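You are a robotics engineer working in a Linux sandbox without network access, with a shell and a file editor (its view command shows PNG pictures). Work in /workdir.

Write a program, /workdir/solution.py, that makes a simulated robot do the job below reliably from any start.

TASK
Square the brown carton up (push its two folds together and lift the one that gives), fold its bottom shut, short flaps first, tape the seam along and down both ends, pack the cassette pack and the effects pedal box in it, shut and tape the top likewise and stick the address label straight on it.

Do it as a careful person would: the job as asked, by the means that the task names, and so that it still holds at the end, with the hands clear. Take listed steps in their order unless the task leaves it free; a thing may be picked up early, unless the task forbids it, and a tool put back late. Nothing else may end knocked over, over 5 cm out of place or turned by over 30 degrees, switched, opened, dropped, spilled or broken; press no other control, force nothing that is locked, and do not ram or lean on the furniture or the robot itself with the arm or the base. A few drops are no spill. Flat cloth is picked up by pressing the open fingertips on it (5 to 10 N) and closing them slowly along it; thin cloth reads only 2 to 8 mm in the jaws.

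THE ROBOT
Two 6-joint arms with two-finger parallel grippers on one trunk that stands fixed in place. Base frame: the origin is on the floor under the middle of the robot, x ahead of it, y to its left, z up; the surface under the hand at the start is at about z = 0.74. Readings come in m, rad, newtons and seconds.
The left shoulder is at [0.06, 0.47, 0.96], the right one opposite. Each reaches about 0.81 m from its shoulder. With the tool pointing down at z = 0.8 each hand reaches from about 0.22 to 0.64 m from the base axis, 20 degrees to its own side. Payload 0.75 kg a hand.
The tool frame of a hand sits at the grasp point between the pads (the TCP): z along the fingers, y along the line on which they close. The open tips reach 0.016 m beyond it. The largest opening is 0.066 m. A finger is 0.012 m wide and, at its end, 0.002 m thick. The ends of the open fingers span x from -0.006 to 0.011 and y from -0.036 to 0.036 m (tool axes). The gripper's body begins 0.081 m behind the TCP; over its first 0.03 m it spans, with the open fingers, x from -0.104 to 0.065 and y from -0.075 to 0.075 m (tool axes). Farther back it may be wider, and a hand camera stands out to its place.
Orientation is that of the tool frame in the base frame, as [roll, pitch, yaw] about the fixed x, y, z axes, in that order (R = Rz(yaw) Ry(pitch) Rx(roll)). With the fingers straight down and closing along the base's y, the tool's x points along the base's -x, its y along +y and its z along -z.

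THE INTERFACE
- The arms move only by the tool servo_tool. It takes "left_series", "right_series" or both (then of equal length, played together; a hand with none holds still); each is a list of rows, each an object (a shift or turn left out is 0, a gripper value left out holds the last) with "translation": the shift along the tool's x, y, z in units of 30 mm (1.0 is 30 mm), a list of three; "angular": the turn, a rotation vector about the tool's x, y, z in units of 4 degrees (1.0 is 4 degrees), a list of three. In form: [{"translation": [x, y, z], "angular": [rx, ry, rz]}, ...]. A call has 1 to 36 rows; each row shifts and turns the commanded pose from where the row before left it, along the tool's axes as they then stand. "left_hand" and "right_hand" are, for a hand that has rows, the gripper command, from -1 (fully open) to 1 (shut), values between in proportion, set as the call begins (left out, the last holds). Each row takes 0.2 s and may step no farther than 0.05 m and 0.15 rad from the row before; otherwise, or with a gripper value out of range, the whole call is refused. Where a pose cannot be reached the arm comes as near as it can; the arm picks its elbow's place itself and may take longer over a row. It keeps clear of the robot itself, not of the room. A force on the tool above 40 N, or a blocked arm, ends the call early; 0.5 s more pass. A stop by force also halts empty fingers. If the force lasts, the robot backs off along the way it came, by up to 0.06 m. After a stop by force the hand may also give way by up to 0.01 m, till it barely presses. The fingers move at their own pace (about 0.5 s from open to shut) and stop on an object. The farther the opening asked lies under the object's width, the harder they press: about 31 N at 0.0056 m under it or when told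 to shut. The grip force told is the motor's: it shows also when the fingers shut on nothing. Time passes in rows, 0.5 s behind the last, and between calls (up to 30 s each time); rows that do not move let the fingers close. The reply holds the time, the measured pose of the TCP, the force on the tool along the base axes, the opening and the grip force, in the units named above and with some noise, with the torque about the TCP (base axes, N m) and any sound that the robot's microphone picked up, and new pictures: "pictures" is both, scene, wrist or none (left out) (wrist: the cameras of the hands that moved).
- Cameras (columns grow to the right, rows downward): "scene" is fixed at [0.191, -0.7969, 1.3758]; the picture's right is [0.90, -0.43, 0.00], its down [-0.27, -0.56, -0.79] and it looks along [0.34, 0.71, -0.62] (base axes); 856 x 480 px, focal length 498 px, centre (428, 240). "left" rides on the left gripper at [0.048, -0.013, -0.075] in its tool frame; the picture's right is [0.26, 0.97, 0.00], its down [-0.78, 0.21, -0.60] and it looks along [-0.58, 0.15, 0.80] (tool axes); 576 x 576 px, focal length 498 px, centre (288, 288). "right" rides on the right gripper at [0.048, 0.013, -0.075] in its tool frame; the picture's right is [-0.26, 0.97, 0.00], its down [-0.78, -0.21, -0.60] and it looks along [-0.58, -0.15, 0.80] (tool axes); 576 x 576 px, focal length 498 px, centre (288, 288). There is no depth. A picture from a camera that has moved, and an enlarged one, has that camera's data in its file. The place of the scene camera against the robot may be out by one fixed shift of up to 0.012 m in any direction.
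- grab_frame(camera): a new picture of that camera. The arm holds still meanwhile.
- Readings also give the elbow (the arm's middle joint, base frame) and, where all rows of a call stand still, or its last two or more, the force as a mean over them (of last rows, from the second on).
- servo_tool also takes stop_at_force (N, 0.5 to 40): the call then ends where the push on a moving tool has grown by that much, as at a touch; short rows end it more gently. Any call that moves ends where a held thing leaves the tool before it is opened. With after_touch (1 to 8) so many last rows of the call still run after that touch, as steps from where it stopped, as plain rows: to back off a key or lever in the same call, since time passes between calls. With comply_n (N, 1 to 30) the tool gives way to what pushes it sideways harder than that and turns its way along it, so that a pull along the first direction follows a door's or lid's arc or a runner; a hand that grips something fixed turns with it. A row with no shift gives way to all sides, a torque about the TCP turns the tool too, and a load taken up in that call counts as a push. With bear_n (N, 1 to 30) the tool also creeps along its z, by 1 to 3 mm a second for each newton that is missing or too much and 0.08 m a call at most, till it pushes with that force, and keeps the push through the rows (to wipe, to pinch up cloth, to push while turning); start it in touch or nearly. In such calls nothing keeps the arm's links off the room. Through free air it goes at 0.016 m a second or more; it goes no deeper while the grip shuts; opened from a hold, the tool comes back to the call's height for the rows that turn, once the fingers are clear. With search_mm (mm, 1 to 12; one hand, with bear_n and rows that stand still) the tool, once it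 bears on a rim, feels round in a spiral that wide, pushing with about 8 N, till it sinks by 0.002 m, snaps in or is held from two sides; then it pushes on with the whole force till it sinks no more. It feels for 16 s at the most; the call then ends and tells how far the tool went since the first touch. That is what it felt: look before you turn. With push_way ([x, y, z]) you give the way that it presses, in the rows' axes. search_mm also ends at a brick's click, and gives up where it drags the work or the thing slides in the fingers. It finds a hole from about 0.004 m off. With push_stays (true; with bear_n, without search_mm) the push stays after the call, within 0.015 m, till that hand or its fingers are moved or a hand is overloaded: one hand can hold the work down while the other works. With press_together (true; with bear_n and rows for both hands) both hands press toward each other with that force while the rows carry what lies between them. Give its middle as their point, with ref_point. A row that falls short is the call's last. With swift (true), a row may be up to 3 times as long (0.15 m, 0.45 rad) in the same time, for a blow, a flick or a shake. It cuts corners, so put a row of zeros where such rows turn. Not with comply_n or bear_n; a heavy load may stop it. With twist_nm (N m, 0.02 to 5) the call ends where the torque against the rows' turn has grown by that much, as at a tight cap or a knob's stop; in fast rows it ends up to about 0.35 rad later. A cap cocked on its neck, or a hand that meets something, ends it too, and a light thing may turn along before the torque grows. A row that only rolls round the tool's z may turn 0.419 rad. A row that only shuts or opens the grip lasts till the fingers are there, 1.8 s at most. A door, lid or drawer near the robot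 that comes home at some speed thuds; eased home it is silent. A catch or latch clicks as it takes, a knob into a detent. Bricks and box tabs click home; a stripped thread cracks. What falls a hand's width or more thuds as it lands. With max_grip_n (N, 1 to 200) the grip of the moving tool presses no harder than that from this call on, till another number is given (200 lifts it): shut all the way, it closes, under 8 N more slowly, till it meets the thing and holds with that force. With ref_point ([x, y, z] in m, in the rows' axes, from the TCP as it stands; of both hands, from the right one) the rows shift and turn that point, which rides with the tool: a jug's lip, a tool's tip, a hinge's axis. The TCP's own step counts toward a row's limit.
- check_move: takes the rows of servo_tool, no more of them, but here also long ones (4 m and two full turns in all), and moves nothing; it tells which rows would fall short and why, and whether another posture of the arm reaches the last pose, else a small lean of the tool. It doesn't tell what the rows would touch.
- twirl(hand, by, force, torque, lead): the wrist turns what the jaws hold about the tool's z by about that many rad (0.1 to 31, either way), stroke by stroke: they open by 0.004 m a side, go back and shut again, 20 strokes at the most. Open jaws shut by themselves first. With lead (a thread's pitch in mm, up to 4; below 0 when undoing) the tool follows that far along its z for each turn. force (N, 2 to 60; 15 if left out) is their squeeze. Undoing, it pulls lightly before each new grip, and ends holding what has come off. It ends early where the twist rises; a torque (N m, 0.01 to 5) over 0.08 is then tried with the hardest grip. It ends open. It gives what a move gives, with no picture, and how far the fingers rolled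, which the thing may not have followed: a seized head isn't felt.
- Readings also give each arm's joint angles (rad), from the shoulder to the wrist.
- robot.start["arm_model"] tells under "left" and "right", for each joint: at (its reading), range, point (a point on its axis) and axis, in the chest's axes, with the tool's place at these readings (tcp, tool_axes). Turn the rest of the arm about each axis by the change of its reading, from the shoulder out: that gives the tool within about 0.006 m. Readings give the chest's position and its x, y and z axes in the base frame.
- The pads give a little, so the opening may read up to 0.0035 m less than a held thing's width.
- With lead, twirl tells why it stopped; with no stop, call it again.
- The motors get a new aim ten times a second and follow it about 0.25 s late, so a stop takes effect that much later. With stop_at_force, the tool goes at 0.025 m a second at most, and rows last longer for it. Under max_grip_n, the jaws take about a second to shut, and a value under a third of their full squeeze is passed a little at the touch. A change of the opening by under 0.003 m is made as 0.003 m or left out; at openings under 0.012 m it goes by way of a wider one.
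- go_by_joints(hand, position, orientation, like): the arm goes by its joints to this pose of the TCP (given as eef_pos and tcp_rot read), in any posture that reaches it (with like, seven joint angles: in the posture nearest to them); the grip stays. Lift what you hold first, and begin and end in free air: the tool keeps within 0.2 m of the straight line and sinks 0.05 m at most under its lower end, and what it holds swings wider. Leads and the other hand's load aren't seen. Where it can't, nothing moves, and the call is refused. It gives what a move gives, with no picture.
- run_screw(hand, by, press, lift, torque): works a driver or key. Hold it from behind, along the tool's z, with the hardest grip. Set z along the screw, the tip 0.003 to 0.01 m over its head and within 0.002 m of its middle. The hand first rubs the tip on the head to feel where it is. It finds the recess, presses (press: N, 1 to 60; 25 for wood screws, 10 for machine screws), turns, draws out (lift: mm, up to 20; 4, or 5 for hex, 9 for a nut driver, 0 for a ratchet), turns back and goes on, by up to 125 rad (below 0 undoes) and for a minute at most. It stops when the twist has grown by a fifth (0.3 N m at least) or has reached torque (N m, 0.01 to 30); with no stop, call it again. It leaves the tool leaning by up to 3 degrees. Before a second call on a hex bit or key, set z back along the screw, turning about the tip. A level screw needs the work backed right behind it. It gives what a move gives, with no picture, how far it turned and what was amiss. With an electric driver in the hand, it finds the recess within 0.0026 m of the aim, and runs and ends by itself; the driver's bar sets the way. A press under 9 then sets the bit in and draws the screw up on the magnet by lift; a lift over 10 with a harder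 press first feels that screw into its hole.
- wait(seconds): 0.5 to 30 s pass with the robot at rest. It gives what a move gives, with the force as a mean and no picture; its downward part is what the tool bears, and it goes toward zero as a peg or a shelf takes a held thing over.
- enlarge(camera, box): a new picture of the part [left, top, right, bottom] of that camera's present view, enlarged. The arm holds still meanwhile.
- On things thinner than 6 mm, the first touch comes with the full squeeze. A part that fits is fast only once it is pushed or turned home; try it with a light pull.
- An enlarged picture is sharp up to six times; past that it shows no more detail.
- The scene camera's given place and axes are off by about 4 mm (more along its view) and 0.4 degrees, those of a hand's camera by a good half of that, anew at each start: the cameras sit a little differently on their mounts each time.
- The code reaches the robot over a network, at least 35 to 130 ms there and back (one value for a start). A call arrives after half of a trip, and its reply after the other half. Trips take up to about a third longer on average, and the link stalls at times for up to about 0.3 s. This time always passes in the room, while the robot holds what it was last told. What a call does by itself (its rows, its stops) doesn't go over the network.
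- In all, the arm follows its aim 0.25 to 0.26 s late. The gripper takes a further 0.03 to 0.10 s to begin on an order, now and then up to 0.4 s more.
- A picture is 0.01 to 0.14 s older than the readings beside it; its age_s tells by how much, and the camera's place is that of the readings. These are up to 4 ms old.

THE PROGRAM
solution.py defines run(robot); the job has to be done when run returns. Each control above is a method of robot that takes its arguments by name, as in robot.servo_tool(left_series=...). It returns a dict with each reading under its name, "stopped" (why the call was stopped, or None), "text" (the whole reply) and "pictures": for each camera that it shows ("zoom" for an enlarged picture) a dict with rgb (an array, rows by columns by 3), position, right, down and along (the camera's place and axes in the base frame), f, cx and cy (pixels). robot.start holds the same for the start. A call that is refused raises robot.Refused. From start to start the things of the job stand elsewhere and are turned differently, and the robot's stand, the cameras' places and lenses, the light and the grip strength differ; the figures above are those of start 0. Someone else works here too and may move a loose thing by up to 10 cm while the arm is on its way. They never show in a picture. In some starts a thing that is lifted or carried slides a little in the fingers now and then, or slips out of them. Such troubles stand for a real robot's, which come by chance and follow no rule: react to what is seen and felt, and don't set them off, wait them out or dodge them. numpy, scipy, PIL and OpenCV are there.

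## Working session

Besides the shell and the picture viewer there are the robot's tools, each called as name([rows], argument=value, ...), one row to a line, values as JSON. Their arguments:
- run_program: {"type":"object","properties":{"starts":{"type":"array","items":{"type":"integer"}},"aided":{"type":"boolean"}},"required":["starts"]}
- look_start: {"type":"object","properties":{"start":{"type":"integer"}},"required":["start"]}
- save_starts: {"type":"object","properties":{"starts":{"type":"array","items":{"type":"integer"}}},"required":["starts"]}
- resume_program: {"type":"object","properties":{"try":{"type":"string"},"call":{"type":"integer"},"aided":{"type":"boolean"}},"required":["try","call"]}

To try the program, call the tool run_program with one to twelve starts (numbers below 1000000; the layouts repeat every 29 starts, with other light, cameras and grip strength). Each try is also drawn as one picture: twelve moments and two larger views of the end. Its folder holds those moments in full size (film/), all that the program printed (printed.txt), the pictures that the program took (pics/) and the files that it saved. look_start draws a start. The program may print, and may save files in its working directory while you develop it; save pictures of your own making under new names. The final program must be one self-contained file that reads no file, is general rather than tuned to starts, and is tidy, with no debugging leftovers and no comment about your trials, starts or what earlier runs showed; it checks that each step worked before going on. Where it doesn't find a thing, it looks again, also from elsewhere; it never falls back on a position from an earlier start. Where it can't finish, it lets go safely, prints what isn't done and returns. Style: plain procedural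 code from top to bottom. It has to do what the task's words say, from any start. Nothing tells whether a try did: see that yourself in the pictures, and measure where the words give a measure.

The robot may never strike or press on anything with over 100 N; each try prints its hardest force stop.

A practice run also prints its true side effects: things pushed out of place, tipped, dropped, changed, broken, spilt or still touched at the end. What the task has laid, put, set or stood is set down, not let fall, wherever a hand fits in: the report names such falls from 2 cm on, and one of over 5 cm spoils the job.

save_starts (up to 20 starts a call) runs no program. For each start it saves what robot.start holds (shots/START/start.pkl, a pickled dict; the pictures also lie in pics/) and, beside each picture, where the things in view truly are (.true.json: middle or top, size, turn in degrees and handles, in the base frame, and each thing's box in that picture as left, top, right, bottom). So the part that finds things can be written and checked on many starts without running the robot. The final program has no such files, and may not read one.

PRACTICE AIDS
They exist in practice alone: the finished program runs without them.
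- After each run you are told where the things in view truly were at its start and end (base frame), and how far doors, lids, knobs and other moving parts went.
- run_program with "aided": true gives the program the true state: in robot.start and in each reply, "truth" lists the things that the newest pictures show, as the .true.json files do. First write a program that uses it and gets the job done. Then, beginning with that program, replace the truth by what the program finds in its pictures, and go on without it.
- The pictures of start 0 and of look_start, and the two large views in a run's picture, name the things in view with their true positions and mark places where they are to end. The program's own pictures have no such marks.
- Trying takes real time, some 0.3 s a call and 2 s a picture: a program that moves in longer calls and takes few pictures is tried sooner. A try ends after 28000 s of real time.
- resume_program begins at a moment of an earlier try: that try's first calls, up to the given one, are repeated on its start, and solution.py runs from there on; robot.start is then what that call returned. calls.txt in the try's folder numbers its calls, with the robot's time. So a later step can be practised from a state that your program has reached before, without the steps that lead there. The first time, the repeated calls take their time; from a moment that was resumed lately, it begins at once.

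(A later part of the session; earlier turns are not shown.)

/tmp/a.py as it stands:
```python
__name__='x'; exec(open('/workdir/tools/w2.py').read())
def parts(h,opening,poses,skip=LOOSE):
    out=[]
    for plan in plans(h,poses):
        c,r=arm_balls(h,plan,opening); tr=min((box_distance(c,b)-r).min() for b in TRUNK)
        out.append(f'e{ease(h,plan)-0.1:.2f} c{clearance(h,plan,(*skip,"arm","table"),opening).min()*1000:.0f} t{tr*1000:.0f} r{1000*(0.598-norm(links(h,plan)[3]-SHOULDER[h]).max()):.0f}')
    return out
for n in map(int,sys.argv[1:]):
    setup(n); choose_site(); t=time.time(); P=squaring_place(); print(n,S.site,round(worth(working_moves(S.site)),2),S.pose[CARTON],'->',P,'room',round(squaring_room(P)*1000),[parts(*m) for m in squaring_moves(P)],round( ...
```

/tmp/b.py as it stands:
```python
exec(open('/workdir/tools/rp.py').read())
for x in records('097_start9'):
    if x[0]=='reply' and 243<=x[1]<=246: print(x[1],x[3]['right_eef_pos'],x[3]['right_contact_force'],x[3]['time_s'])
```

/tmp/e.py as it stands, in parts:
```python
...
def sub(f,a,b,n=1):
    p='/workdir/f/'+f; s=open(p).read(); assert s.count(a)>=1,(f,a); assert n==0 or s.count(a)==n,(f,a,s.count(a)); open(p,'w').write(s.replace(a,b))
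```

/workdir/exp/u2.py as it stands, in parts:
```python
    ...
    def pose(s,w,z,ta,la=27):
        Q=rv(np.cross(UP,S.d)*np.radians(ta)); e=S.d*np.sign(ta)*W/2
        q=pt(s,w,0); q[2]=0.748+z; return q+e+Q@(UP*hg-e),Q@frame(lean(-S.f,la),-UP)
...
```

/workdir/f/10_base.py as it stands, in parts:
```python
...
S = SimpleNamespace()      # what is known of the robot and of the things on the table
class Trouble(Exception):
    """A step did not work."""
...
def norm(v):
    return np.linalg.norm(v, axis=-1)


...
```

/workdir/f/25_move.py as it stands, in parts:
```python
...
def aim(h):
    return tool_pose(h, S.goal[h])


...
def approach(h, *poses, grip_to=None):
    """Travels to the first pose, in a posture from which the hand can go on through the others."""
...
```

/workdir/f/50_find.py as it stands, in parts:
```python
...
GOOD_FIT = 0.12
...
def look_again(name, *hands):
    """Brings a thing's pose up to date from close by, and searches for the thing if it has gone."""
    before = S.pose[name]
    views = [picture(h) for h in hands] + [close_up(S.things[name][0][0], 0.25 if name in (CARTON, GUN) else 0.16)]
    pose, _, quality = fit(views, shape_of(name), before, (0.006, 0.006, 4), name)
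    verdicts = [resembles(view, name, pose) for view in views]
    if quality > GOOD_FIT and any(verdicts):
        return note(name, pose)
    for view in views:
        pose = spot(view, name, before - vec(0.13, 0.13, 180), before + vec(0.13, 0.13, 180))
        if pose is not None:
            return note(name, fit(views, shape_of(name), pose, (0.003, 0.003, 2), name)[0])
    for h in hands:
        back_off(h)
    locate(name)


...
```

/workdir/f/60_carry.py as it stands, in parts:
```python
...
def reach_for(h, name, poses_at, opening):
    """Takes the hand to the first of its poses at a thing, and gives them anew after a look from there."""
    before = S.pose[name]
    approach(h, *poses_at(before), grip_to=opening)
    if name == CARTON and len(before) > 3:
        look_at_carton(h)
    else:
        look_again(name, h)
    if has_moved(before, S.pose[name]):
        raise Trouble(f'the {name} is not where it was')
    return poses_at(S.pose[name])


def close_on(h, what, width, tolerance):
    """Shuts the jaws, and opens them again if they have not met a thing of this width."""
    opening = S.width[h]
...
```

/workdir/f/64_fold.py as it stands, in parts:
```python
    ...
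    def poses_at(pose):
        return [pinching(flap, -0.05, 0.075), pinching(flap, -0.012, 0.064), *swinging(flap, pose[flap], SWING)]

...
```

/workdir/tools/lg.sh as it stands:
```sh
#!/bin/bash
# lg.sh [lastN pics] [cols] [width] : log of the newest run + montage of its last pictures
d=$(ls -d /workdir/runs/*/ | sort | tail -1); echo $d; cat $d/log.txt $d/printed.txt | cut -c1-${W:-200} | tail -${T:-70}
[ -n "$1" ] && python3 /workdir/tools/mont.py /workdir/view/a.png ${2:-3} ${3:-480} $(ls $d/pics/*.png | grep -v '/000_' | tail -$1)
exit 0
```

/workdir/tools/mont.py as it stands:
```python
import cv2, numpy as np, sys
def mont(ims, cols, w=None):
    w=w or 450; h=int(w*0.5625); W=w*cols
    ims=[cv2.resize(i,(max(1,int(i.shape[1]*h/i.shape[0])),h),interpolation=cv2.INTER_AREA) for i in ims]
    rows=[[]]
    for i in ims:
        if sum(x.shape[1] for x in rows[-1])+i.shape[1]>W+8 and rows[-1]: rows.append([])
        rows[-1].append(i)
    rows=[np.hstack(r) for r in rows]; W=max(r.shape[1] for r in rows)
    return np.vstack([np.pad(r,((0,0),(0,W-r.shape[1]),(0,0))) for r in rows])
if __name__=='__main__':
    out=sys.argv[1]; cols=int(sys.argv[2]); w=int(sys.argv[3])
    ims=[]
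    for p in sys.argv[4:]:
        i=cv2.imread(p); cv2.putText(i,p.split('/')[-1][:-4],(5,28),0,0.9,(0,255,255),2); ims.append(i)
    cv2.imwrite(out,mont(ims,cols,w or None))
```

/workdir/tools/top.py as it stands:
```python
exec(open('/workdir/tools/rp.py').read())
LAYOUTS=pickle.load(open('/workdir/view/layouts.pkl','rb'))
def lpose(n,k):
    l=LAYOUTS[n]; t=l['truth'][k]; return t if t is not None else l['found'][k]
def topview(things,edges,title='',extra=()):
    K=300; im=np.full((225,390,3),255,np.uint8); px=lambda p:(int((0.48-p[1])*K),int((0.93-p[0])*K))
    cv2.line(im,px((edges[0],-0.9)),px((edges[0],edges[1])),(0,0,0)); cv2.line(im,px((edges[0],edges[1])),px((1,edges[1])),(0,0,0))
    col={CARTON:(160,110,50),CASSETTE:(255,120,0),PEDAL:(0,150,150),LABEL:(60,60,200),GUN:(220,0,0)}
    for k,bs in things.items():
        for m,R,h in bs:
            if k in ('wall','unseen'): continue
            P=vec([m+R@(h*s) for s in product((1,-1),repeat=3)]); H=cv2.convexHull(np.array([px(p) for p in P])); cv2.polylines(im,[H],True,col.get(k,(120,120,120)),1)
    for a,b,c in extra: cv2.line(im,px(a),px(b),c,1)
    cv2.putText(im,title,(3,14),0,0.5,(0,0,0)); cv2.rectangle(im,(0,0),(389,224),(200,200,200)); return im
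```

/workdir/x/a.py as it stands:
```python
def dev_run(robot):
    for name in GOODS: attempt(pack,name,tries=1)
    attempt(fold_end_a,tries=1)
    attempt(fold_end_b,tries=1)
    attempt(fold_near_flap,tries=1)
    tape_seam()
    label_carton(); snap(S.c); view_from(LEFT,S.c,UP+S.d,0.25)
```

```bash
cd /workdir; cat f/66_tape.py f/68_pack.py f/90_run.py; cat x/dev.py x/hooks.py x/dev2.py
```

```text
# ---------------------------------------------------------------- taping

def see_gun():
    """Measures how the gun sits in the right hand."""
    (p, R), (origin, axes), model = where(RIGHT), S.gun, gun_model()

    def seat(x):
        Q = rot(np.radians(x[3:]))
        return Q @ origin + x[:3], Q @ axes

    def shape(x):
        return [p + (seat(x)[0] + part @ seat(x)[1].T) @ R.T for part in model]

    views = [close_up(p + R @ (origin + axes @ ROLL), 0.16), picture(RIGHT)]
    guesses = [vec(0, 0, 0, 0, by, 0) for by in (-16, -8, 0, 8, 16)]
    x, _, quality = best_fit(views, shape, guesses, (0.002, 0.001, 0.002, 1, 4, 1), GUN)
    if quality < GOOD_FIT:
        raise Trouble('the tape gun is not in the hand as it should be')
    S.gun = origin, axes = seat(x)
    take_up(RIGHT, np.vstack([balls_in(box, 0.02) for box in gun_boxes(origin, axes)]), WEIGHT[GUN], origin + axes @ vec(0.04, -0.01, 0))
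    S.contact[RIGHT] = origin + axes @ ROLLER


def roll(*keys, off=NO_FORCE, step=0.005):
    move(RIGHT, *(moved(taping(*key), off) for key in keys), step=step, spin=4)


def take_gun():
    pick(RIGHT, GUN, gun_grip, 0.05, 0.024)
    (p, R), (origin, axes) = where(RIGHT), axes_of(S.pose[GUN], GUN_HEIGHT)
    S.gun = R.T @ (origin - p), R.T @ axes
    shift(RIGHT, UP * 0.12, step=0.012)
    see_gun()


def get_ready_to_tape():
    """The left hand holds the flaps shut, and the right one brings the gun's roller to end B."""
    hold_shut()
    take_gun()
    approach(RIGHT, taping(-0.17, 0.09, 80), *tape_way())
    see_gun()
    roll((-0.17, 0.025, 80), (-0.15, -0.02, 110), (-0.135, -0.05, 125), step=0.01)
    settle(RIGHT)
    see_gun()


def run_tape():
    """Runs the tape up end B, along the seam and down end A, and cuts it."""
    at, r = END + ROLLER_RADIUS, ROLLER_RADIUS
    press(LEFT, -UP * 18)
    roll((-at - 0.008, -0.055, 125))
    wall = feel(RIGHT, taping(-at, -0.055, 125), S.d * 5.5)
    roll((-at, -0.01, 125, 5.5, 1), (-at, -0.01, 125), (-at - 0.003, 0.01, 115), (-END - 0.005, 0.022, 95), (-0.098, 0.02, 80), off=wall)
    top = feel(RIGHT, moved(taping(-0.098, r, 80), wall), -UP * 7)
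    roll((-0.05, r, 74, 1, -7), (0.01, r, 70, 1, -7), off=wall + top)

    move(LEFT, holding(0.06, 0), holding(0.06, 0.008), holding(0.075, 0.02), holding(0.12, 0.03), step=0.006)
    approach(LEFT, steadying(0.045, 0.035), steadying(0, 0.01), steadying(0, 0), grip_to=0)
    move(LEFT, steadying(0, 0.01), step=0.012)
    move(LEFT, steadying(0, 0), (*steadying(0, 0), -UP * 22), step=0.005)

    roll((0.06, r, 56, 1, -9), (0.098, r, 45, 1, -9), (0.098, r, 45), (0.105, 0.024, 42), (END + 0.024, 0.02, 38),
         (at + 0.012, -0.012, 32), off=wall + top)
    wall = top + feel(RIGHT, moved(taping(at, -0.012, 32), top), -S.d * 5.5)
    roll((at, -0.035, 28, -5.5, -1), (at, -0.055, 25, -5.5, -1), (at, -0.055, 35, -4), (at, -0.055, 55, -4),
         (at, -0.055, 55), (at + 0.015, -0.06, 55), (at + 0.025, -0.07, 55), off=wall)

    move(LEFT, steadying(0, 0), steadying(0.01, 0.025), steadying(0.08, 0.09), step=0.01)
    park(LEFT)
    roll((0.16, -0.06, 55), (0.16, 0.1, 55), step=0.02)


def put_gun_back():
    see_gun()
    roll((-0.05, 0.13, 70), step=0.02)
    end = put_back_pose(RIGHT)
    approach(RIGHT, moved(end, UP * 0.12), end)
    see_gun()
    set_down(RIGHT, put_back_pose(RIGHT), S.pose[GUN])


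def tape_seam():
    attempt(get_ready_to_tape)
    run_tape()
    put_gun_back()
    park(RIGHT)
    S.taped.append(S.rim)
    look_at_carton()


# ---------------------------------------------------------------- turning over and packing

def turn_over():
    """Both hands clamp the carton by its ends and roll it onto its taped bottom."""
    make_room(swept(working_moves(S.site)[:2]))
    pose = look_at_carton()
    keys = flip_keys(pose, S.site)
    for h, above in ((RIGHT, UP * 0.08 - S.f * 0.05), (LEFT, UP * 0.1)):
        poses = [pose_[:2] for pose_ in flip_poses(h, keys)]
        near = moved(poses[0], -SIDE[h] * S.d * 0.018)
        approach(h, moved(near, above), near, *poses, grip_to=WIDE * (h == LEFT))
        move(h, near, step=0.015)
    if has_moved(pose, look_at_carton()):
        raise Trouble('the carton is not where it was')
    keys = flip_keys(S.pose[CARTON], S.site)
    for h in HANDS:
        move(h, flip_poses(h, keys)[0], step=0.01)
        settle(h)
    steps = [4, 4, 6, 6] + [4] * 9 + [16, 4, 4]
    rows = [row for a, b, count in zip(keys, keys[1:], steps) for row in between([a, b], count)]
    play({h: flip_poses(h, rows[:-8]) for h in HANDS})
    play({h: flip_poses(h, rows[-8:]) for h in HANDS})
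    S.rim = UPRIGHT
    note_carton(vec(*S.site, 0, 0, 0, 0, 0))
    move(LEFT, moved(aim(LEFT), S.d * 0.02 + UP * 0.05), moved(aim(LEFT), S.d * 0.04 + UP * 0.17))
    shift(RIGHT, -S.f * 0.08 - S.d * 0.02 + UP * 0.2)
    for h in HANDS:
        park(h)
    look_at_carton()


def bring_near(name):
    """Moves one of the goods to where the right hand can take it from."""
    if loading_worth(name, S.pose[name]) < 0.02:
        carry(name, new_place(name, site_balls(S.pose[CARTON]), for_loading=True)[1])
    if loading_worth(name, S.pose[name]) < -0.06:
        raise Trouble(f'the {name} is out of reach')


def pack(name):
    """The right hand sets one of the goods on the carton's floor."""
    look_again(name)
    recentre()
    bring_near(name)
    pick(RIGHT, name, lambda pose, z: loading_grip(name, pose, z), WIDE, GOODS[name][1] - 0.0015,
         [loading_grip(name, S.pose[name], LOAD_LIFT), *loading_way(name)])
    move(RIGHT, loading_grip(name, S.pose[name], 0.03), loading_grip(name, S.pose[name], LOAD_LIFT))
    look_at_carton()
    way = loading_way(name)
    move(RIGHT, way[0])
    settle(RIGHT)
    move(RIGHT, *way[1:], step=0.008)
    if lag(RIGHT)[2] < -0.01:
        move(RIGHT, *way[::-1], step=0.008)
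        raise Trouble(f'the {name} did not go down to the floor')
    del S.held[RIGHT]
    take_up(RIGHT)
    move(RIGHT, way[-1], way[-1], grip=WIDE)
    move(RIGHT, moved(way[-1], UP * 0.04), moved(way[-1], UP * 0.19 + S.f * 0.005), step=0.012)
    view = picture(RIGHT)
    park(RIGHT)
    close_up(S.c, 0.2)


# ---------------------------------------------------------------- the label

def take_label():
    """The left hand peels the label off its feeder."""
    look_again(LABEL)
    S.skew = label_skew()
    _, before, on, *peel = reach_for(LEFT, LABEL, lambda pose: peeling(pose, S.skew), 0.03)
    move(LEFT, before, step=0.01)
    settle(LEFT)
    move(LEFT, on, step=0.005)
    grip(LEFT, 0)
    move(LEFT, *peel, step=0.005)
    shift(LEFT, UP * 0.1)


def stick_label():
    """The left hand lays the label on, and the right one presses it down."""
    look_at_carton()
    way = [laying(*key, S.skew) for key in LAY]
    move(LEFT, way[0], spin=4)
    settle(LEFT)
    move(LEFT, *way[1:], step=0.005)
    approach(RIGHT, dabbing(-0.05, 0.06), dabbing(-0.045, 0), dabbing(0.05, 0), grip_to=0.04)
    dab(-0.045, False)
    move(LEFT, laying(0.043, 0.016, S.skew), grip=0.012)
    move(LEFT, laying(0.05, 0.018, S.skew), laying(0.11, 0.018, S.skew), step=0.004)
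    move(LEFT, laying(0.17, 0.08, S.skew), step=0.012)
    park(LEFT)
    for s in (-0.02, 0.005, 0.028, 0.05):
        dab(s)
    move(RIGHT, dabbing(0.05, 0.08))
    park(RIGHT)


def dab(s, lift=True):
    if S.force[RIGHT].any():
        shift(RIGHT, UP * 0.012, step=0.006)
    move(RIGHT, dabbing(s, 0.012), step=0.012)
    move(RIGHT, dabbing(s, 0), (*dabbing(s, 0), -UP * 8), step=0.005)
    if lift:
        move(RIGHT, dabbing(s, 0), dabbing(s, 0.012), step=0.006)


# ---------------------------------------------------------------- the job

def get_to_know_the_table():
    calibrate()
    survey()
    choose_site()


def open_carton():
    attempt(square_up)
    attempt(stand_up)


def shut_and_tape():
    fold_flaps()
    tape_seam()


def pack_goods():
    attempt(turn_over)
    for name in GOODS:
        attempt(pack, name)


def label_carton():
    attempt(take_label)
    stick_label()


def run(robot):
    steps = [('finding the things', get_to_know_the_table), ('squaring the carton up', open_carton),
             ('shutting and taping the bottom', shut_and_tape), ('packing the goods', pack_goods),
             ('shutting and taping the top', shut_and_tape), ('sticking the label on', label_carton)]
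    wake(robot)
    for k, (_, step) in enumerate(steps):
        try:
            step()
        except Trouble as trouble:
            print(f'Stopped, since {trouble}. Not done: {", ".join(name for name, _ in steps[k:])}.')
            let_go()
            return
    print('The carton is packed, taped and labelled.')
# ======== development wrapper
import pickle,base64,traceback,time,sys
np.set_printoptions(precision=3,suppress=True,linewidth=220)
D=SimpleNamespace(n=0,T={},Tn={},last={},depth=0,pics=0)
_log=open('log.txt','w',buffering=1); _v=open('verbose.txt','w',buffering=1)
def log(*a): print(f'[{D.n}]',*a,file=_log); print(f'[{D.n}]',*a,file=_v)
def vlog(*a): print(f'[{D.n}]',*a,file=_v)
def state():
    d={k:v for k,v in vars(S).items() if k not in ('robot',)}
    if 'reply' in d: d['reply']={k:v for k,v in d['reply'].items() if k not in ('pictures','truth','arm_model')}
    if 'scene' in d: d['scene']=SimpleNamespace(**{**vars(d['scene']),'rgb':None})
    return d
def restore(d,robot):
    vars(S).clear(); vars(S).update(d); S.robot=robot; S.scene.rgb=np.zeros((480,856,3),np.uint8)
    vars(S).setdefault("gripped",{h:0 for h in HANDS}); vars(S).setdefault("taped",[])
class Proxy:
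    def __init__(s,robot): s.rb=robot; s.start=robot.start; s.Refused=robot.Refused; s.f=open('rec.pkl','wb'); s.note(robot.start)
    def note(s,r):
        if r.get('truth'):
            D.last={t['name']:t for t in r['truth']}; D.T.update(D.last); D.Tn.update({k:D.n for k in D.last})
    def __getattr__(s,name):
        f=getattr(s.rb,name)
        def g(**k):
            D.n+=1
            try: r=f(**k)
            except s.Refused as e: vlog('  refused',name,e); raise
            s.note(r)
            rr={a:b for a,b in r.items() if a!='pictures'}; rr['pictures']={a:{**b,'rgb':cv2.imencode('.png',b['rgb'],[cv2.IMWRITE_PNG_COMPRESSION,1])[1]} for a,b in (r.get('pictures') or {}).items()}
            pickle.dump(('reply',D.n,name,rr),s.f); s.f.flush()
            ex=[l for l in r['text'].split('\n') if l.startswith('heard') or 'out of reach' in l]
            if ex or r.get('stopped'): log('  !!',name,(r.get('stopped') or '')[:110],[x[:130] for x in ex])
            return r
        return g
def _snap(name):
    f=globals()[name]
    def g(*a,**k):
        try: pickle.dump(('call',D.n,name,pickle.dumps((a,k,state(),D.T))),S.robot.f)
        except Exception as e: pickle.dump(('call',D.n,name,pickle.dumps(((),{},state(),D.T))),S.robot.f)
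        S.robot.f.flush(); quiet=name in QUIET
        (vlog if quiet else log)(' '*D.depth+'>',name,*[x for x in a if isinstance(x,(str,int,float))]); D.depth+=1
        try: r=f(*a,**k)
        except Trouble as e:
            if not getattr(e,'seen',0): e.seen=1; log(' '*D.depth+'TROUBLE',e,[x.name+':'+str(x.lineno) for x in traceback.extract_tb(e.__traceback__) if x.name!='g'])
            raise
        finally: D.depth-=1
        if name in AFTER: r=AFTER[name](r,*a,**k)
        return r
    globals()[name]=g
_play=play
def play(paths,*a,**k):
    try: return _play(paths,*a,**k)
    finally:
        fr=[x for x in traceback.extract_stack()[:-1] if x.name not in ('move','grip','press','shift','g')][-1]
        for h in paths: vlog('   ',fr.name,fr.lineno,h[0],where(h)[0],'lag',(lag(h)*1000).round(1),'F',S.force[h].round(0),vec(S.reply[h+'_contact_force']).round(0),'w',round(S.width[h]*1000,1))
QUIET=set(); AFTER={}; TRACE=[]
TN={'carton':'brown carton','cassette pack':'cassette pack','effects pedal box':'effects pedal box','label':'address label','tape gun':'red tape gun'}
def tpose(name):
    t=D.T.get(TN[name]); return None if t is None else vec(*t['centre'][:2],t['yaw']-(90 if name==LABEL else 0))
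def tc():
    t=D.last.get('brown carton'); s=f"{t['centre']} yaw {t['yaw']} tilt {t['tilt']}" if t else '-'
    return s+' '+' '.join(''.join(w[0] for w in n.split()[2:4])+'='+str(round(x['now'])) for n,x in sorted(D.last.items()) if 'now' in x)
def snap(c,r=0.22,tag=''): v=close_up(c,r); log('   T',tag,tc()); return v
TRACE='''calibrate solve_calibration survey choose_site lay_out carry pin_lower_flap lift_fold square_up stand_up recentre brace fold_end_a fold_end_b fold_near_flap hold_shut take_gun get_ready_to_tape run_tape put_gun_back
turn_over bring_near pack take_label stick_label let_go check_table open_carton shut_and_tape pack_goods label_carton tape_seam look_again look_at_carton locate opening_angle see_gun feel pick set_down'''.split()
QUIET={'look_again','look_at_carton','opening_angle','see_gun','feel','pick','set_down','solve_calibration'}
_fit=fit
def fit(*a,**k): r=_fit(*a,**k); D.q=r[2]; return r
_bfit=best_fit
def best_fit(*a,**k): r=_bfit(*a,**k); D.q=r[2]; return r
def _cal(r,*a): log('  off',np.degrees(r[0][LEFT]).round(1),np.degrees(r[0][RIGHT]).round(1)); return r
def perr(name):
    t=tpose(name); x=S.pose[name]
    return '?' if t is None else vec((x[0]-t[0])*1000,(x[1]-t[1])*1000,wrap(x[2]-t[2],180 if name in GOODS else 360)).round(1)
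def _look(r,name,*a): log('      see',name[:8],S.pose[name],'err',perr(name),f'q{D.q:.2f}'); return r
def tcs():
    t=D.last.get('brown carton'); x=S.pose[CARTON]
    if not t: return '-'
    g=lambda k:round(D.last['brown carton '+k]['now']) if 'brown carton '+k in D.last else None
    end='bottom' if len(x)==4 or S.rim==BOTTOM_UP else 'top'
    c=vec(t['centre'][:2]); k=180 if len(x)>4 else 360
    if len(x)>4: y=heading(x[2]-90)[:2]; e=c-x[:2]; e=e-y*np.sign(e@y)*HALF_SHORT if abs(e@y)>0.04 else e
    else: e=c-x[:2]
    return f"err {(-e*1000).round(0)} {wrap(x[2]-t['yaw'],k):.0f} z{t['centre'][2]} tilt{t['tilt']} lw{g('left wall')} "+(' '.join(f"{w[0]}{g(w+' '+end+' flap')}" for w in ('front','left','back','right')) if len(x)>4 else '')
def _lc(r,*a,**k): x=S.pose[CARTON]; log('      carton',x[:2],x[2:].round(0),f'q{D.q:.2f}',tcs()); return r
def _oa(r,*a): log('      angle',r and round(r,1),'over',round(S.over_fold,1),f'q{D.q:.2f}',tcs()); return r
def _gun(r):
    t=D.last.get('red tape gun'); p,R=where(RIGHT)
    log('      gun psi',np.degrees(np.arctan2(S.gun[1][2,0],abs(S.gun[1][0,0]))).round(1),(S.contact[RIGHT]*1000).round(),f'q{D.q:.2f}','err',t and ((p+R@S.gun[0]-t['centre'])*1000).round()); return r
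def _feel(r,h,*a,**k): log('      feel',h,(r*1000).round(1),'lag',(lag(h)*1000).round(1)); return r
def _site(r): log('      site',S.site,'edges',round(S.near_edge,3),round(S.left_edge,3),*[f'{n[:3]} {perr(n)}' for n in TN]); return r
AFTER.update(solve_calibration=_cal,look_again=_look,look_at_carton=_lc,opening_angle=_oa,see_gun=_gun,feel=_feel,choose_site=_site)
for _n in TRACE:
    if _n in globals(): _snap(_n)
_run=globals().get('dev_run') or run
def run(robot):
    t=time.process_time(); p=Proxy(robot)
    if RESUME:
        D.n,blob=pickle.loads(base64.b64decode(RESUME)); D.args,_,d,D.T=pickle.loads(blob); restore(d,p)
    try: _run(p)
    except Trouble as e: log("GAVE UP",e)
    except Exception: log(traceback.format_exc()[-700:])
    try: pickle.dump(('call',D.n,'END',pickle.dumps(((),{},state(),D.T))),p.f); p.f.flush()
    except Exception: pass
    log('END cpu',round(time.process_time()-t))
```

resume_program(try="100_start9", call=415, aided=true)

```text
start 9: the program ran to its end; ended at 789 s after 39 calls; force stops 1, the hardest at 40 N; side effects: none; picture: runs/101_start9/film.png
truly, at the start (base frame, m): brown carton middle [0.49, -0.055, 0.742], turned -90.0 degrees; cassette pack middle [0.548, 0.108, 0.775], turned 164.0 degrees; brown carton inside top [0.445, -0.055, 0.818], turned -90.0 degrees; effects pedal box middle [0.387, 0.18, 0.764], turned -94.0 degrees; address label middle [0.62, 0.24, 0.815], turned -90.0 degrees; brown carton back bottom flap middle [0.401, -0.205, 0.751], turned to 0.0 degrees (shut 90.0, open 0.0); brown carton front bottom flap middle [0.401, -0.055, 0.742], turned to 0.0 degrees (shut 90.0, open 0.0); brown carton back wall middle [0.49, -0.205, 0.751], turned to 178.0 degrees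 (shut 90.0, open 0.0); brown carton left bottom flap middle [0.405, -0.025, 0.748], turned to 0.0 degrees (shut 90.0, open 0.0); brown carton left wall middle [0.49, -0.025, 0.748], turned to 2.0 degrees (shut 90.0, open 0.0); brown carton back top flap middle [0.579, -0.205, 0.751], turned to 0.0 degrees (shut 90.0, open 0.0); brown carton front top flap middle [0.579, -0.055, 0.742], turned to 0.0 degrees (shut 90.0, open 0.0); brown carton left top flap middle [0.575, -0.025, 0.748], turned to 0.0 degrees (shut 90.0, open 0.0); label feeder middle [0.646, 0.24, 0.777], turned -90.0 degrees; red tape gun middle [0.529, -0.486, 0.769], turned 10.0 degrees
truly, at the end (base frame, m): brown carton middle [0.445, 0.027, 0.793], turned 101.0 degrees; cassette pack middle [0.501, 0.226, 0.775], turned -97.0 degrees; brown carton inside top [0.52, 0.041, 0.748], turned 101.0 degrees; effects pedal box middle [0.359, 0.085, 0.764], turned -97.0 degrees; address label middle [0.62, 0.24, 0.815], turned -90.0 degrees; brown carton front top flap middle [0.445, 0.027, 0.881], turned to 1.5 degrees (shut 90.0, open 0.0); brown carton right top flap middle [0.499, 0.149, 0.877], turned to 0.0 degrees (shut 90.0, open 0.0); brown carton right wall middle [0.499, 0.149, 0.792], turned to 87.7 degrees (shut 90.0, open 0.0); brown carton right bottom flap middle [0.508, 0.112, 0.751], turned to 97.7 degrees (shut 90.0, open 0.0); brown carton front bottom flap middle [0.482, 0.034, 0.742], turned to 90.2 degrees (shut 90.0, open 0.0); brown carton back bottom flap middle [0.557, 0.055, 0.742], turned to 90.2 degrees (shut 90.0, open 0.0); brown carton back top flap middle [0.594, 0.062, 0.881], turned to 0.9 degrees (shut 90.0, open 0.0); brown carton back wall middle [0.594, 0.062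, 0.793], turned to 92.3 degrees (shut 90.0, open 0.0); brown carton left bottom flap middle [0.531, -0.023, 0.746], turned to 89.9 degrees (shut 90.0, open 0.0); brown carton left top flap middle [0.54, -0.06, 0.878], turned to -0.0 degrees (shut 90.0, open 0.0); brown carton left wall middle [0.54, -0.06, 0.793], turned to 87.7 degrees (shut 90.0, open 0.0)
truly, parts that move: brown carton back bottom flap turns from 90 (shut) to 0 (open) degrees: 0 at the start, 0 to 90.4 on the way, 90.2 at the end; brown carton front bottom flap turns from 90 (shut) to 0 (open) degrees: 0 at the start, -0.7 to 90.3 on the way, 90.2 at the end; brown carton back wall turns from 90 (shut) to 0 (open) degrees: 178 at the start, 91.1 to 178 on the way, 92.3 at the end; brown carton left bottom flap turns from 90 (shut) to 0 (open) degrees: 0 at the start, 0 to 104.2 on the way, 89.9 at the end; brown carton left wall turns from 90 (shut) to 0 (open) degrees: 2 at the start, 2 to 88.9 on the way, 87.7 at the end; brown carton back top flap turns from 90 (shut) to 0 (open) degrees: 0 at the start, 0 to 1.2 on the way, 0.9 at the end; brown carton front top flap turns from 90 (shut) to 0 (open) degrees: 0 at the start, -0.3 to 2.7 on the way, 1.5 at the end; brown carton left top flap turns from 90 (shut) to 0 (open) degrees: 0 at the start, 0 to 0 on the way, -0 at the end
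```

```bash
cd /workdir; tools/lg.sh 9; tail -30 runs/101_start9/verbose.txt | cut -c1-200
```

```text
/workdir/runs/101_start9/
[415] > pack effects pedal box
[416]       see effects  [  0.388   0.181 -93.725] err [1.2 0.5 0.3] q0.34
[416]  > recentre
[416]  > bring_near effects pedal box
[416]   > carry effects pedal box
[421]       see effects  [  0.389   0.18  -93.7  ] err [ 1.7 -0.5  0.3] q0.35
[434]       see effects  [ 0.361  0.085 83.797] err [ 1.5 -0.1  0.8] q0.38
[443]    > locate effects pedal box
[448]       see effects  [ 0.361  0.085 83.629] err [1.6 0.2 0.6] q0.24
[454]   !! servo_tool stopped in row 5 (right hand): the force on the tool passed its limit at 40 N (the readings are from after the []
[454]   TROUBLE a move was cut short ['pick:1714', 'move:389', 'play:2372', 'play:382', 'check_stop:355']
[454] GAVE UP a move was cut short
[454] END cpu 7
[422]     pick 1712 l [0.389 0.178 0.814] lag [-0.2  1.3 -1.5] F [0. 0. 0.] [ 1. -1.  2.] w 65.6
[423]     settle 442 l [0.389 0.178 0.814] lag [-0.   1.1 -1. ] F [0. 0. 0.] [ 2. -1.  3.] w 65.6
[424]     pick 1714 l [0.388 0.178 0.774] lag [ 0.8  1.5 -1.1] F [0. 0. 0.] [ 1. -1.  2.] w 65.6
[425]     close_on 1702 l [0.388 0.179 0.773] lag [0.9 1.  0.5] F [0. 0. 0.] [0. 2. 3.] w 50.2
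[425]    > set_down left
[426]     haul 1727 l [0.359 0.085 0.803] lag [ 0.8 -1.3  0.1] F [0. 0. 0.] [-5.  6. -2.] w 50.2
[427]     set_down 1735 l [0.358 0.084 0.789] lag [ 1.6  0.4 -1. ] F [0. 0. 0.] [-0.  0.  0.] w 50.2
[428]     settle 442 l [0.358 0.083 0.789] lag [ 1.6  0.7 -0.5] F [0. 0. 0.] [-0.  1.  0.] w 50.2
[429]     settle 449 l [0.359 0.084 0.788] lag [ 0.8 -0.   0.4] F [0. 0. 0.] [-2.  0. -1.] w 50.2
[430]     set_down 1737 l [0.36  0.084 0.773] lag [-0.3  0.5 -2.1] F [0. 0. 0.] [ 0. -2.  4.] w 50.2
[431]     set_down 1741 l [0.359 0.087 0.772] lag [ 0.6 -2.6  0.7] F [0. 0. 0.] [ 5. -6. -3.] w 66.0
[432]     set_down 1742 l [0.36  0.086 0.84 ] lag [-0.4 -2.4  3. ] F [0. 0. 0.] [-1.  2. -3.] w 66.0
[432]     > look_again effects pedal box left
[434]       see effects  [ 0.361  0.085 83.797] err [ 1.5 -0.1  0.8] q0.38
[436]  > pick right effects pedal box 0.066 0.050499999999999996
[437]     approach 503 r [ 0.38  -0.57   1.042] lag [ 1.7  0.9 -0.9] F [0. 0. 0.] [ 0. -0.  0.] w 66.0
[440]   > look_again effects pedal box right
[443]     back_off 1192 r [0.361 0.09  0.908] lag [0.4 1.1 1.2] F [0. 0. 0.] [ 4.  7. -1.] w 66.0
[443]    > locate effects pedal box
[448]       see effects  [ 0.361  0.085 83.629] err [1.6 0.2 0.6] q0.24
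[449]     pick 1712 r [0.371 0.105 0.845] lag [ -8.9  -0.7 -19.3] F [0. 0. 0.] [ -4. -11.   9.] w 66.0
[450]     settle 442 r [0.371 0.106 0.845] lag [ -8.9  -1.2 -19.5] F [0. 0. 0.] [ -4. -10.  10.] w 66.0
[451]     settle 449 r [0.371 0.107 0.845] lag [ -8.5  -2.1 -19.4] F [0. 0. 0.] [ -2. -11.  16.] w 66.0
[452]     settle 449 r [0.37  0.107 0.846] lag [ -7.2  -2.  -19.8] F [0. 0. 0.] [  0. -10.  23.] w 66.0
[453]     settle 449 r [0.369 0.107 0.846] lag [ -6.7  -2.3 -19.9] F [0. 0. 0.] [  2. -10.  27.] w 66.0
[454]   !! servo_tool stopped in row 5 (right hand): the force on the tool passed its limit at 40 N (the readings are from after the []
[454]     pick 1714 r [0.373 0.121 0.847] lag [0. 0. 0.] F [0. 0. 0.] [-1. -2. -0.] w 66.0
[454]   TROUBLE a move was cut short ['pick:1714', 'move:389', 'play:2372', 'play:382', 'check_stop:355']
[454] GAVE UP a move was cut short
[454] END cpu 7
```

View /workdir/runs/101_start9/film.png

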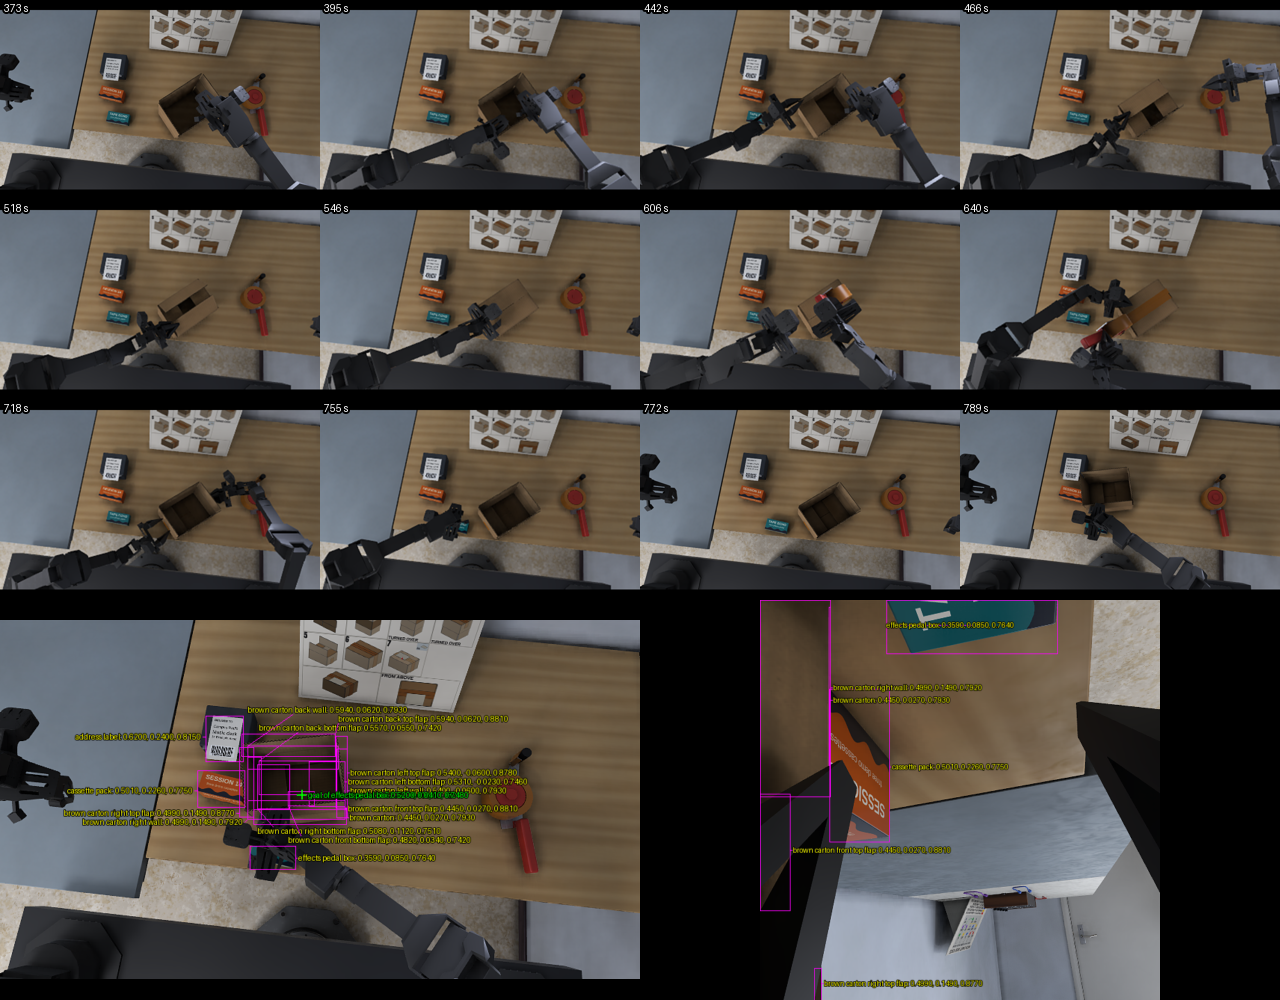

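```bash
cd /workdir; ls runs/101_start9/pics | head -40; cat tools/rp.py; cat tools/w2.py; cat tools/e.py
```

```text
467_zoom.json
467_zoom.png
468_zoom.json
468_zoom.png
472_left.json
472_left.png
473_zoom.json
473_zoom.png
485_left.json
485_left.png
486_zoom.json
486_zoom.png
494_right.json
494_right.png
495_zoom.json
495_zoom.png
497_scene.json
497_scene.png
501_scene.json
501_scene.png
# offline replay helpers
import glob,pickle,json,os,sys,time
exec(''.join(open(f).read() for f in sorted(glob.glob('/workdir/f/*.py'))))
np.set_printoptions(precision=3,suppress=True,linewidth=220)
def records(run):
    f=open(glob.glob(f'/workdir/runs/{run}*')[0]+'/rec.pkl','rb'); out=[]
    try:
        while True: out.append(pickle.load(f))
    except (EOFError,pickle.UnpicklingError): pass
    return out
def decode(r): return {**r,'pictures':{a:{**b,'rgb':cv2.imdecode(b['rgb'],1)} for a,b in r['pictures'].items()}}
class Done(Exception): pass
class Replay:
    class Refused(Exception): pass
    def __init__(s,recs,n): s.r={x[1]:x for x in recs if x[0]=='reply'}; s.n=n; s.T={}
    def __getattr__(s,name):
        def g(**k):
            s.n+=1; s.k=k
            if s.n not in s.r or s.r[s.n][2]!=name: raise Done(f'{s.n} {name}')
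            r=decode(s.r[s.n][3]); s.T.update({t['name']:t for t in r.get('truth',[])}); return r
        return g
def at(recs,name,k=0):
    x=[x for x in recs if x[0]=='call' and x[2]==name][k]; a,kw,d,T=pickle.loads(x[3])
    vars(S).clear(); vars(S).update(d); S.robot=Replay(recs,x[1]); S.robot.T=T; S.scene.rgb=np.zeros((480,856,3),np.uint8); return a,kw
def save(p,rgb): cv2.imwrite(p,np.ascontiguousarray(rgb[:,:,::-1]))
def tile(ims,cols,w,path='/workdir/view/a.png'):
    ims=[cv2.resize(i,(w,int(i.shape[0]*w/i.shape[1])),interpolation=cv2.INTER_AREA) for i in ims]; rows=[]
    for k in range(0,len(ims),cols):
        r=ims[k:k+cols]; H=max(i.shape[0] for i in r); rows.append(np.hstack([np.pad(i,((0,H-i.shape[0]),(0,0),(0,0))) for i in r]+[np.zeros((H,w*(cols-len(r)),3),np.uint8)]))
    save(path,np.vstack(rows))
TN={'carton':'brown carton','cassette pack':'cassette pack','effects pedal box':'effects pedal box','label':'address label','tape gun':'red tape gun'}
def tpose(T,name):
    t=T.get(TN[name])
    return None if t is None else vec(*t['centre'][:2],t['yaw']-(90 if name==LABEL else 0))
def perr(x,t,name):
    if x is None or t is None: return None
    return vec((x[0]-t[0])*1000,(x[1]-t[1])*1000,wrap(x[2]-t[2],180 if name in GOODS else 360)).round(1)
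def draw(view,shape,x,name,col=(0,255,0),im=None):
    im=np.ascontiguousarray(view.rgb.copy()) if im is None else im; e=cut_up(shape,x)(x); v=visible(view,e.mean(1),shape(x)[0],name)
    for a,b in project(view,e[v]): cv2.line(im,tuple((a*16).astype(int).tolist()),tuple(((a+(b-a)*0.6)*16).astype(int).tolist()),col,1,cv2.LINE_AA,4)
    return im
def start_state(n):
    st=pickle.load(open(f'/workdir/shots/{n}/start.pkl','rb')); vars(S).clear(); S.rng=np.random.default_rng(0)
    for name in 'q width goal sent force way trim bend carried load contact rest pose held gripped'.split(): setattr(S,name,{})
    S.offset={h:np.zeros(6) for h in HANDS}; S.camera_error={c:np.zeros(6) for c in (SCENE,LEFT,RIGHT)}; S.things={'wall':[block(np.zeros(3),np.eye(3),(0.95,-2,0),(2,2,2))]}; S.gap=0.015
    take_readings(st); S.scene=view_of(st['pictures'][SCENE],SCENE)
    for h in HANDS: take_up(h); aim_here(h)
    T={}; S.table_tint={SCENE:table_tint([S.scene])}; note_leaflet(find_leaflet(S.scene)); S.near_edge,S.left_edge=table_edges(S.scene)
    for c in ('left','right','scene'): T.update({t['name']:t for t in json.load(open(f'/workdir/shots/{n}/pics/000_{c}.true.json'))['things']})
    return st,T
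exec(open('/workdir/tools/top.py').read())
ims=[]
def setup(n):
    start_state(n); l=LAYOUTS[n]; S.near_edge,S.left_edge=l['edges']; S.gap=0.02
    for k in TN: note(k,lpose(n,k))
    for h in HANDS: S.q[h]=vec(-SIDE[h]*0.6,-0.1,1.75,0,1.45,0); aim_here(h)
if __name__=='__main__':
  for n in map(int,sys.argv[1:]) if sys.argv[1:] else range(29):
    setup(n); t0=time.time(); choose_site(); t1=time.time(); start=S.pose[CARTON]; sw=lambda p:vec(squaring_room(p),worth(squaring_moves(p))/10)*1000; w0=sw(start).round(); P=squaring_place(); t2=time.time()
    zone=np.vstack([swept(squaring_moves(P)+working_moves(S.site)),lying_balls(P,(100,120,140)),site_balls(S.site),*[lying_balls(x,[0]) for x in sliding(start,P)]])
    out=[]; old={k:S.things[k] for k in TN}
    for name in GOODS:
        if gap_to(zone,S.things[name])<0.008:
            x=parking_place(name,zone); out.append(f'{name[:3]} room {room_at(name,x,zone)*1000:.0f} way {carrying_way(name,S.pose[name],x)[0]:.2f}'); note(name,x)
    print(n,S.site,round(worth(working_moves(S.site)),2),'sq',w0,*(['->',P,sw(P).round()] if P is not start else []),out,np.round([t1-t0,t2-t1,time.time()-t2]),flush=True)
    note(CARTON,P); th=dict(S.things); th['o']=old[CARTON]+old[PEDAL]+old[CASSETTE]; th['site']=[block(*axes_of(S.site),(-END,-0.078,0),(END,0.078,0.1))]
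    z=zone[zone[:,2]-zone[:,3]<0.81]; ims.append(topview(th,(S.near_edge,S.left_edge),str(n),[(p,p,(255,0,255)) for p in z]))
  tile(ims,5,390)
import re
def sub(f,a,b,n=1):
    p='/workdir/f/'+f; s=open(p).read(); assert s.count(a)>=1,(f,a); assert n==0 or s.count(a)==n,(f,a,s.count(a)); open(p,'w').write(s.replace(a,b))
```

View /workdir/view/a.png

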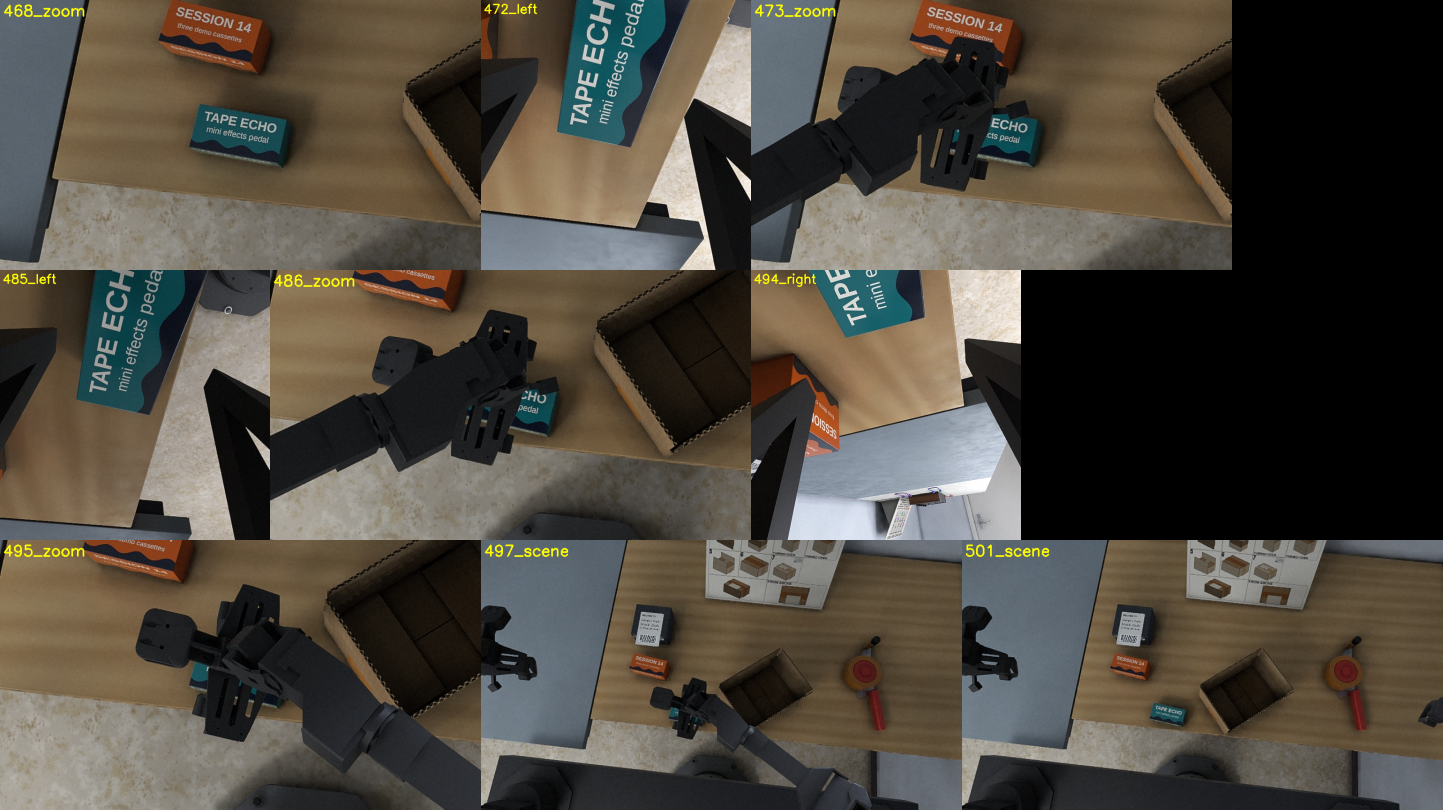

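```bash
cd /workdir; cat > /tmp/p.py <<'E'
exec(open('/workdir/tools/e.py').read())
sub('50_find.py',"    if quality > GOOD_FIT and any(verdicts):","    if quality > GOOD_FIT and (any(verdicts) or all(verdict is None for verdict in verdicts)):")
sub('60_carry.py',"""        raise Trouble(f'the {name} is not where it was')
    return poses_at(S.pose[name])
""","""        raise Trouble(f'the {name} is not where it was')
    poses = poses_at(S.pose[name])
    if norm(aim(h)[0] - poses[0][0]) > 0.03:
        approach(h, *poses, grip_to=opening)
    return poses
""")
E
python3 /tmp/p.py; ./b.py -r 100_start9 pack x/a.py
```

```text
resume at call 415
```

resume_program(try="100_start9", call=415, aided=true)

```text
start 9: the program ran to its end; ended at 811 s after 55 calls; force stops 0; side effects: none; picture: runs/102_start9/film.png
truly, at the start (base frame, m): brown carton middle [0.49, -0.055, 0.742], turned -90.0 degrees; cassette pack middle [0.548, 0.108, 0.775], turned 164.0 degrees; brown carton inside top [0.445, -0.055, 0.818], turned -90.0 degrees; effects pedal box middle [0.387, 0.18, 0.764], turned -94.0 degrees; address label middle [0.62, 0.24, 0.815], turned -90.0 degrees; brown carton back bottom flap middle [0.401, -0.205, 0.751], turned to 0.0 degrees (shut 90.0, open 0.0); brown carton front bottom flap middle [0.401, -0.055, 0.742], turned to 0.0 degrees (shut 90.0, open 0.0); brown carton back wall middle [0.49, -0.205, 0.751], turned to 178.0 degrees (shut 90.0, open 0.0); brown carton left bottom flap middle [0.405, -0.025, 0.748], turned to 0.0 degrees (shut 90.0, open 0.0); brown carton left wall middle [0.49, -0.025, 0.748], turned to 2.0 degrees (shut 90.0, open 0.0); brown carton back top flap middle [0.579, -0.205, 0.751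], turned to 0.0 degrees (shut 90.0, open 0.0); brown carton front top flap middle [0.579, -0.055, 0.742], turned to 0.0 degrees (shut 90.0, open 0.0); brown carton left top flap middle [0.575, -0.025, 0.748], turned to 0.0 degrees (shut 90.0, open 0.0); label feeder middle [0.646, 0.24, 0.777], turned -90.0 degrees; red tape gun middle [0.529, -0.486, 0.769], turned 10.0 degrees
truly, at the end (base frame, m): cassette pack middle [0.525, 0.311, 0.775], turned -97.0 degrees; brown carton inside top [0.445, -0.144, 0.748], turned 128.0 degrees; effects pedal box middle [0.48, -0.163, 0.771], turned -140.0 degrees; address label middle [0.62, 0.24, 0.815], turned -90.0 degrees; label feeder middle [0.646, 0.24, 0.777], turned -90.0 degrees; brown carton right wall middle [0.378, -0.057, 0.792], turned to 87.7 degrees (shut 90.0, open 0.0); brown carton back wall middle [0.502, -0.092, 0.792], turned to 92.3 degrees (shut 90.0, open 0.0); brown carton right top flap middle [0.378, -0.057, 0.877], turned to -0.0 degrees (shut 90.0, open 0.0); brown carton back top flap middle [0.502, -0.093, 0.881], turned to 0.9 degrees (shut 90.0, open 0.0); brown carton right bottom flap middle [0.402, -0.086, 0.751], turned to 97.8 degrees (shut 90.0, open 0.0); red tape gun middle [0.525, -0.489, 0.769], turned 11.0 degrees; brown carton back bottom flap middle [0.472, -0.116, 0.742], turned to 90.3 degrees (shut 90.0, open 0.0); brown carton left top flap middle [0.508, -0.226, 0.877], turned to 0.0 degrees (shut 90.0, open 0.0); brown carton front bottom flap middle [0.414, -0.167, 0.742], turned to 90.3 degrees (shut 90.0, open 0.0); brown carton front top flap middle [0.384, -0.191, 0.881], turned to 0.4 degrees (shut 90.0, open 0.0); brown carton left bottom flap middle [0.484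, -0.197, 0.746], turned to 89.9 degrees (shut 90.0, open 0.0)
truly, parts that move: brown carton back bottom flap turns from 90 (shut) to 0 (open) degrees: 0 at the start, 0 to 90.3 on the way, 90.3 at the end; brown carton front bottom flap turns from 90 (shut) to 0 (open) degrees: 0 at the start, 0 to 90.3 on the way, 90.3 at the end; brown carton back wall turns from 90 (shut) to 0 (open) degrees: 178 at the start, 92.3 to 178 on the way, 92.3 at the end; brown carton left bottom flap turns from 90 (shut) to 0 (open) degrees: 0 at the start, 0 to 90 on the way, 89.9 at the end; brown carton left wall turns from 90 (shut) to 0 (open) degrees: 2 at the start, 2 to 87.7 on the way, 87.7 at the end; brown carton back top flap turns from 90 (shut) to 0 (open) degrees: 0 at the start, 0 to 0.9 on the way, 0.9 at the end; brown carton front top flap turns from 90 (shut) to 0 (open) degrees: 0 at the start, 0 to 0.4 on the way, 0.4 at the end; brown carton left top flap turns from 90 (shut) to 0 (open) degrees: 0 at the start, 0 to 0 on the way, 0 at the end
```

```bash
cd /workdir; tools/lg.sh 9
```

```text
/workdir/runs/102_start9/
[415] > pack effects pedal box
[416]       see effects  [  0.388   0.18  -93.691] err [1.1 0.4 0.3] q0.34
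[416]  > recentre
[416]  > bring_near effects pedal box
[416]   > carry effects pedal box
[421]       see effects  [  0.389   0.179 -93.753] err [ 1.7 -0.5  0.2] q0.35
[433]       see effects  [ 0.36   0.085 83.744] err [1.7 0.7 0.7] q0.38
[441]       see effects  [ 0.358  0.083 82.035] err [ 0.5 -1.3 -1. ] q0.46
[447]       carton [ 0.443 -0.14 ] [128.   2.   4.   1.  -1.  -1.] q0.23 -
[459] > pack cassette pack
[460]       see cassette [ 0.501  0.227 82.842] err [ 0.3  1.2 -0.2] q0.31
[460]  > recentre
[460]  > bring_near cassette pack
[460]   > carry cassette pack
[465]       see cassette [ 0.514  0.228 84.142] err [ -8.1 -71.5   1.1] q0.12
[470]     TROUBLE the left hand missed the cassette pack ['pick:1718', 'close_on:1708']
[470] GAVE UP the left hand missed the cassette pack
[470] END cpu 11
```

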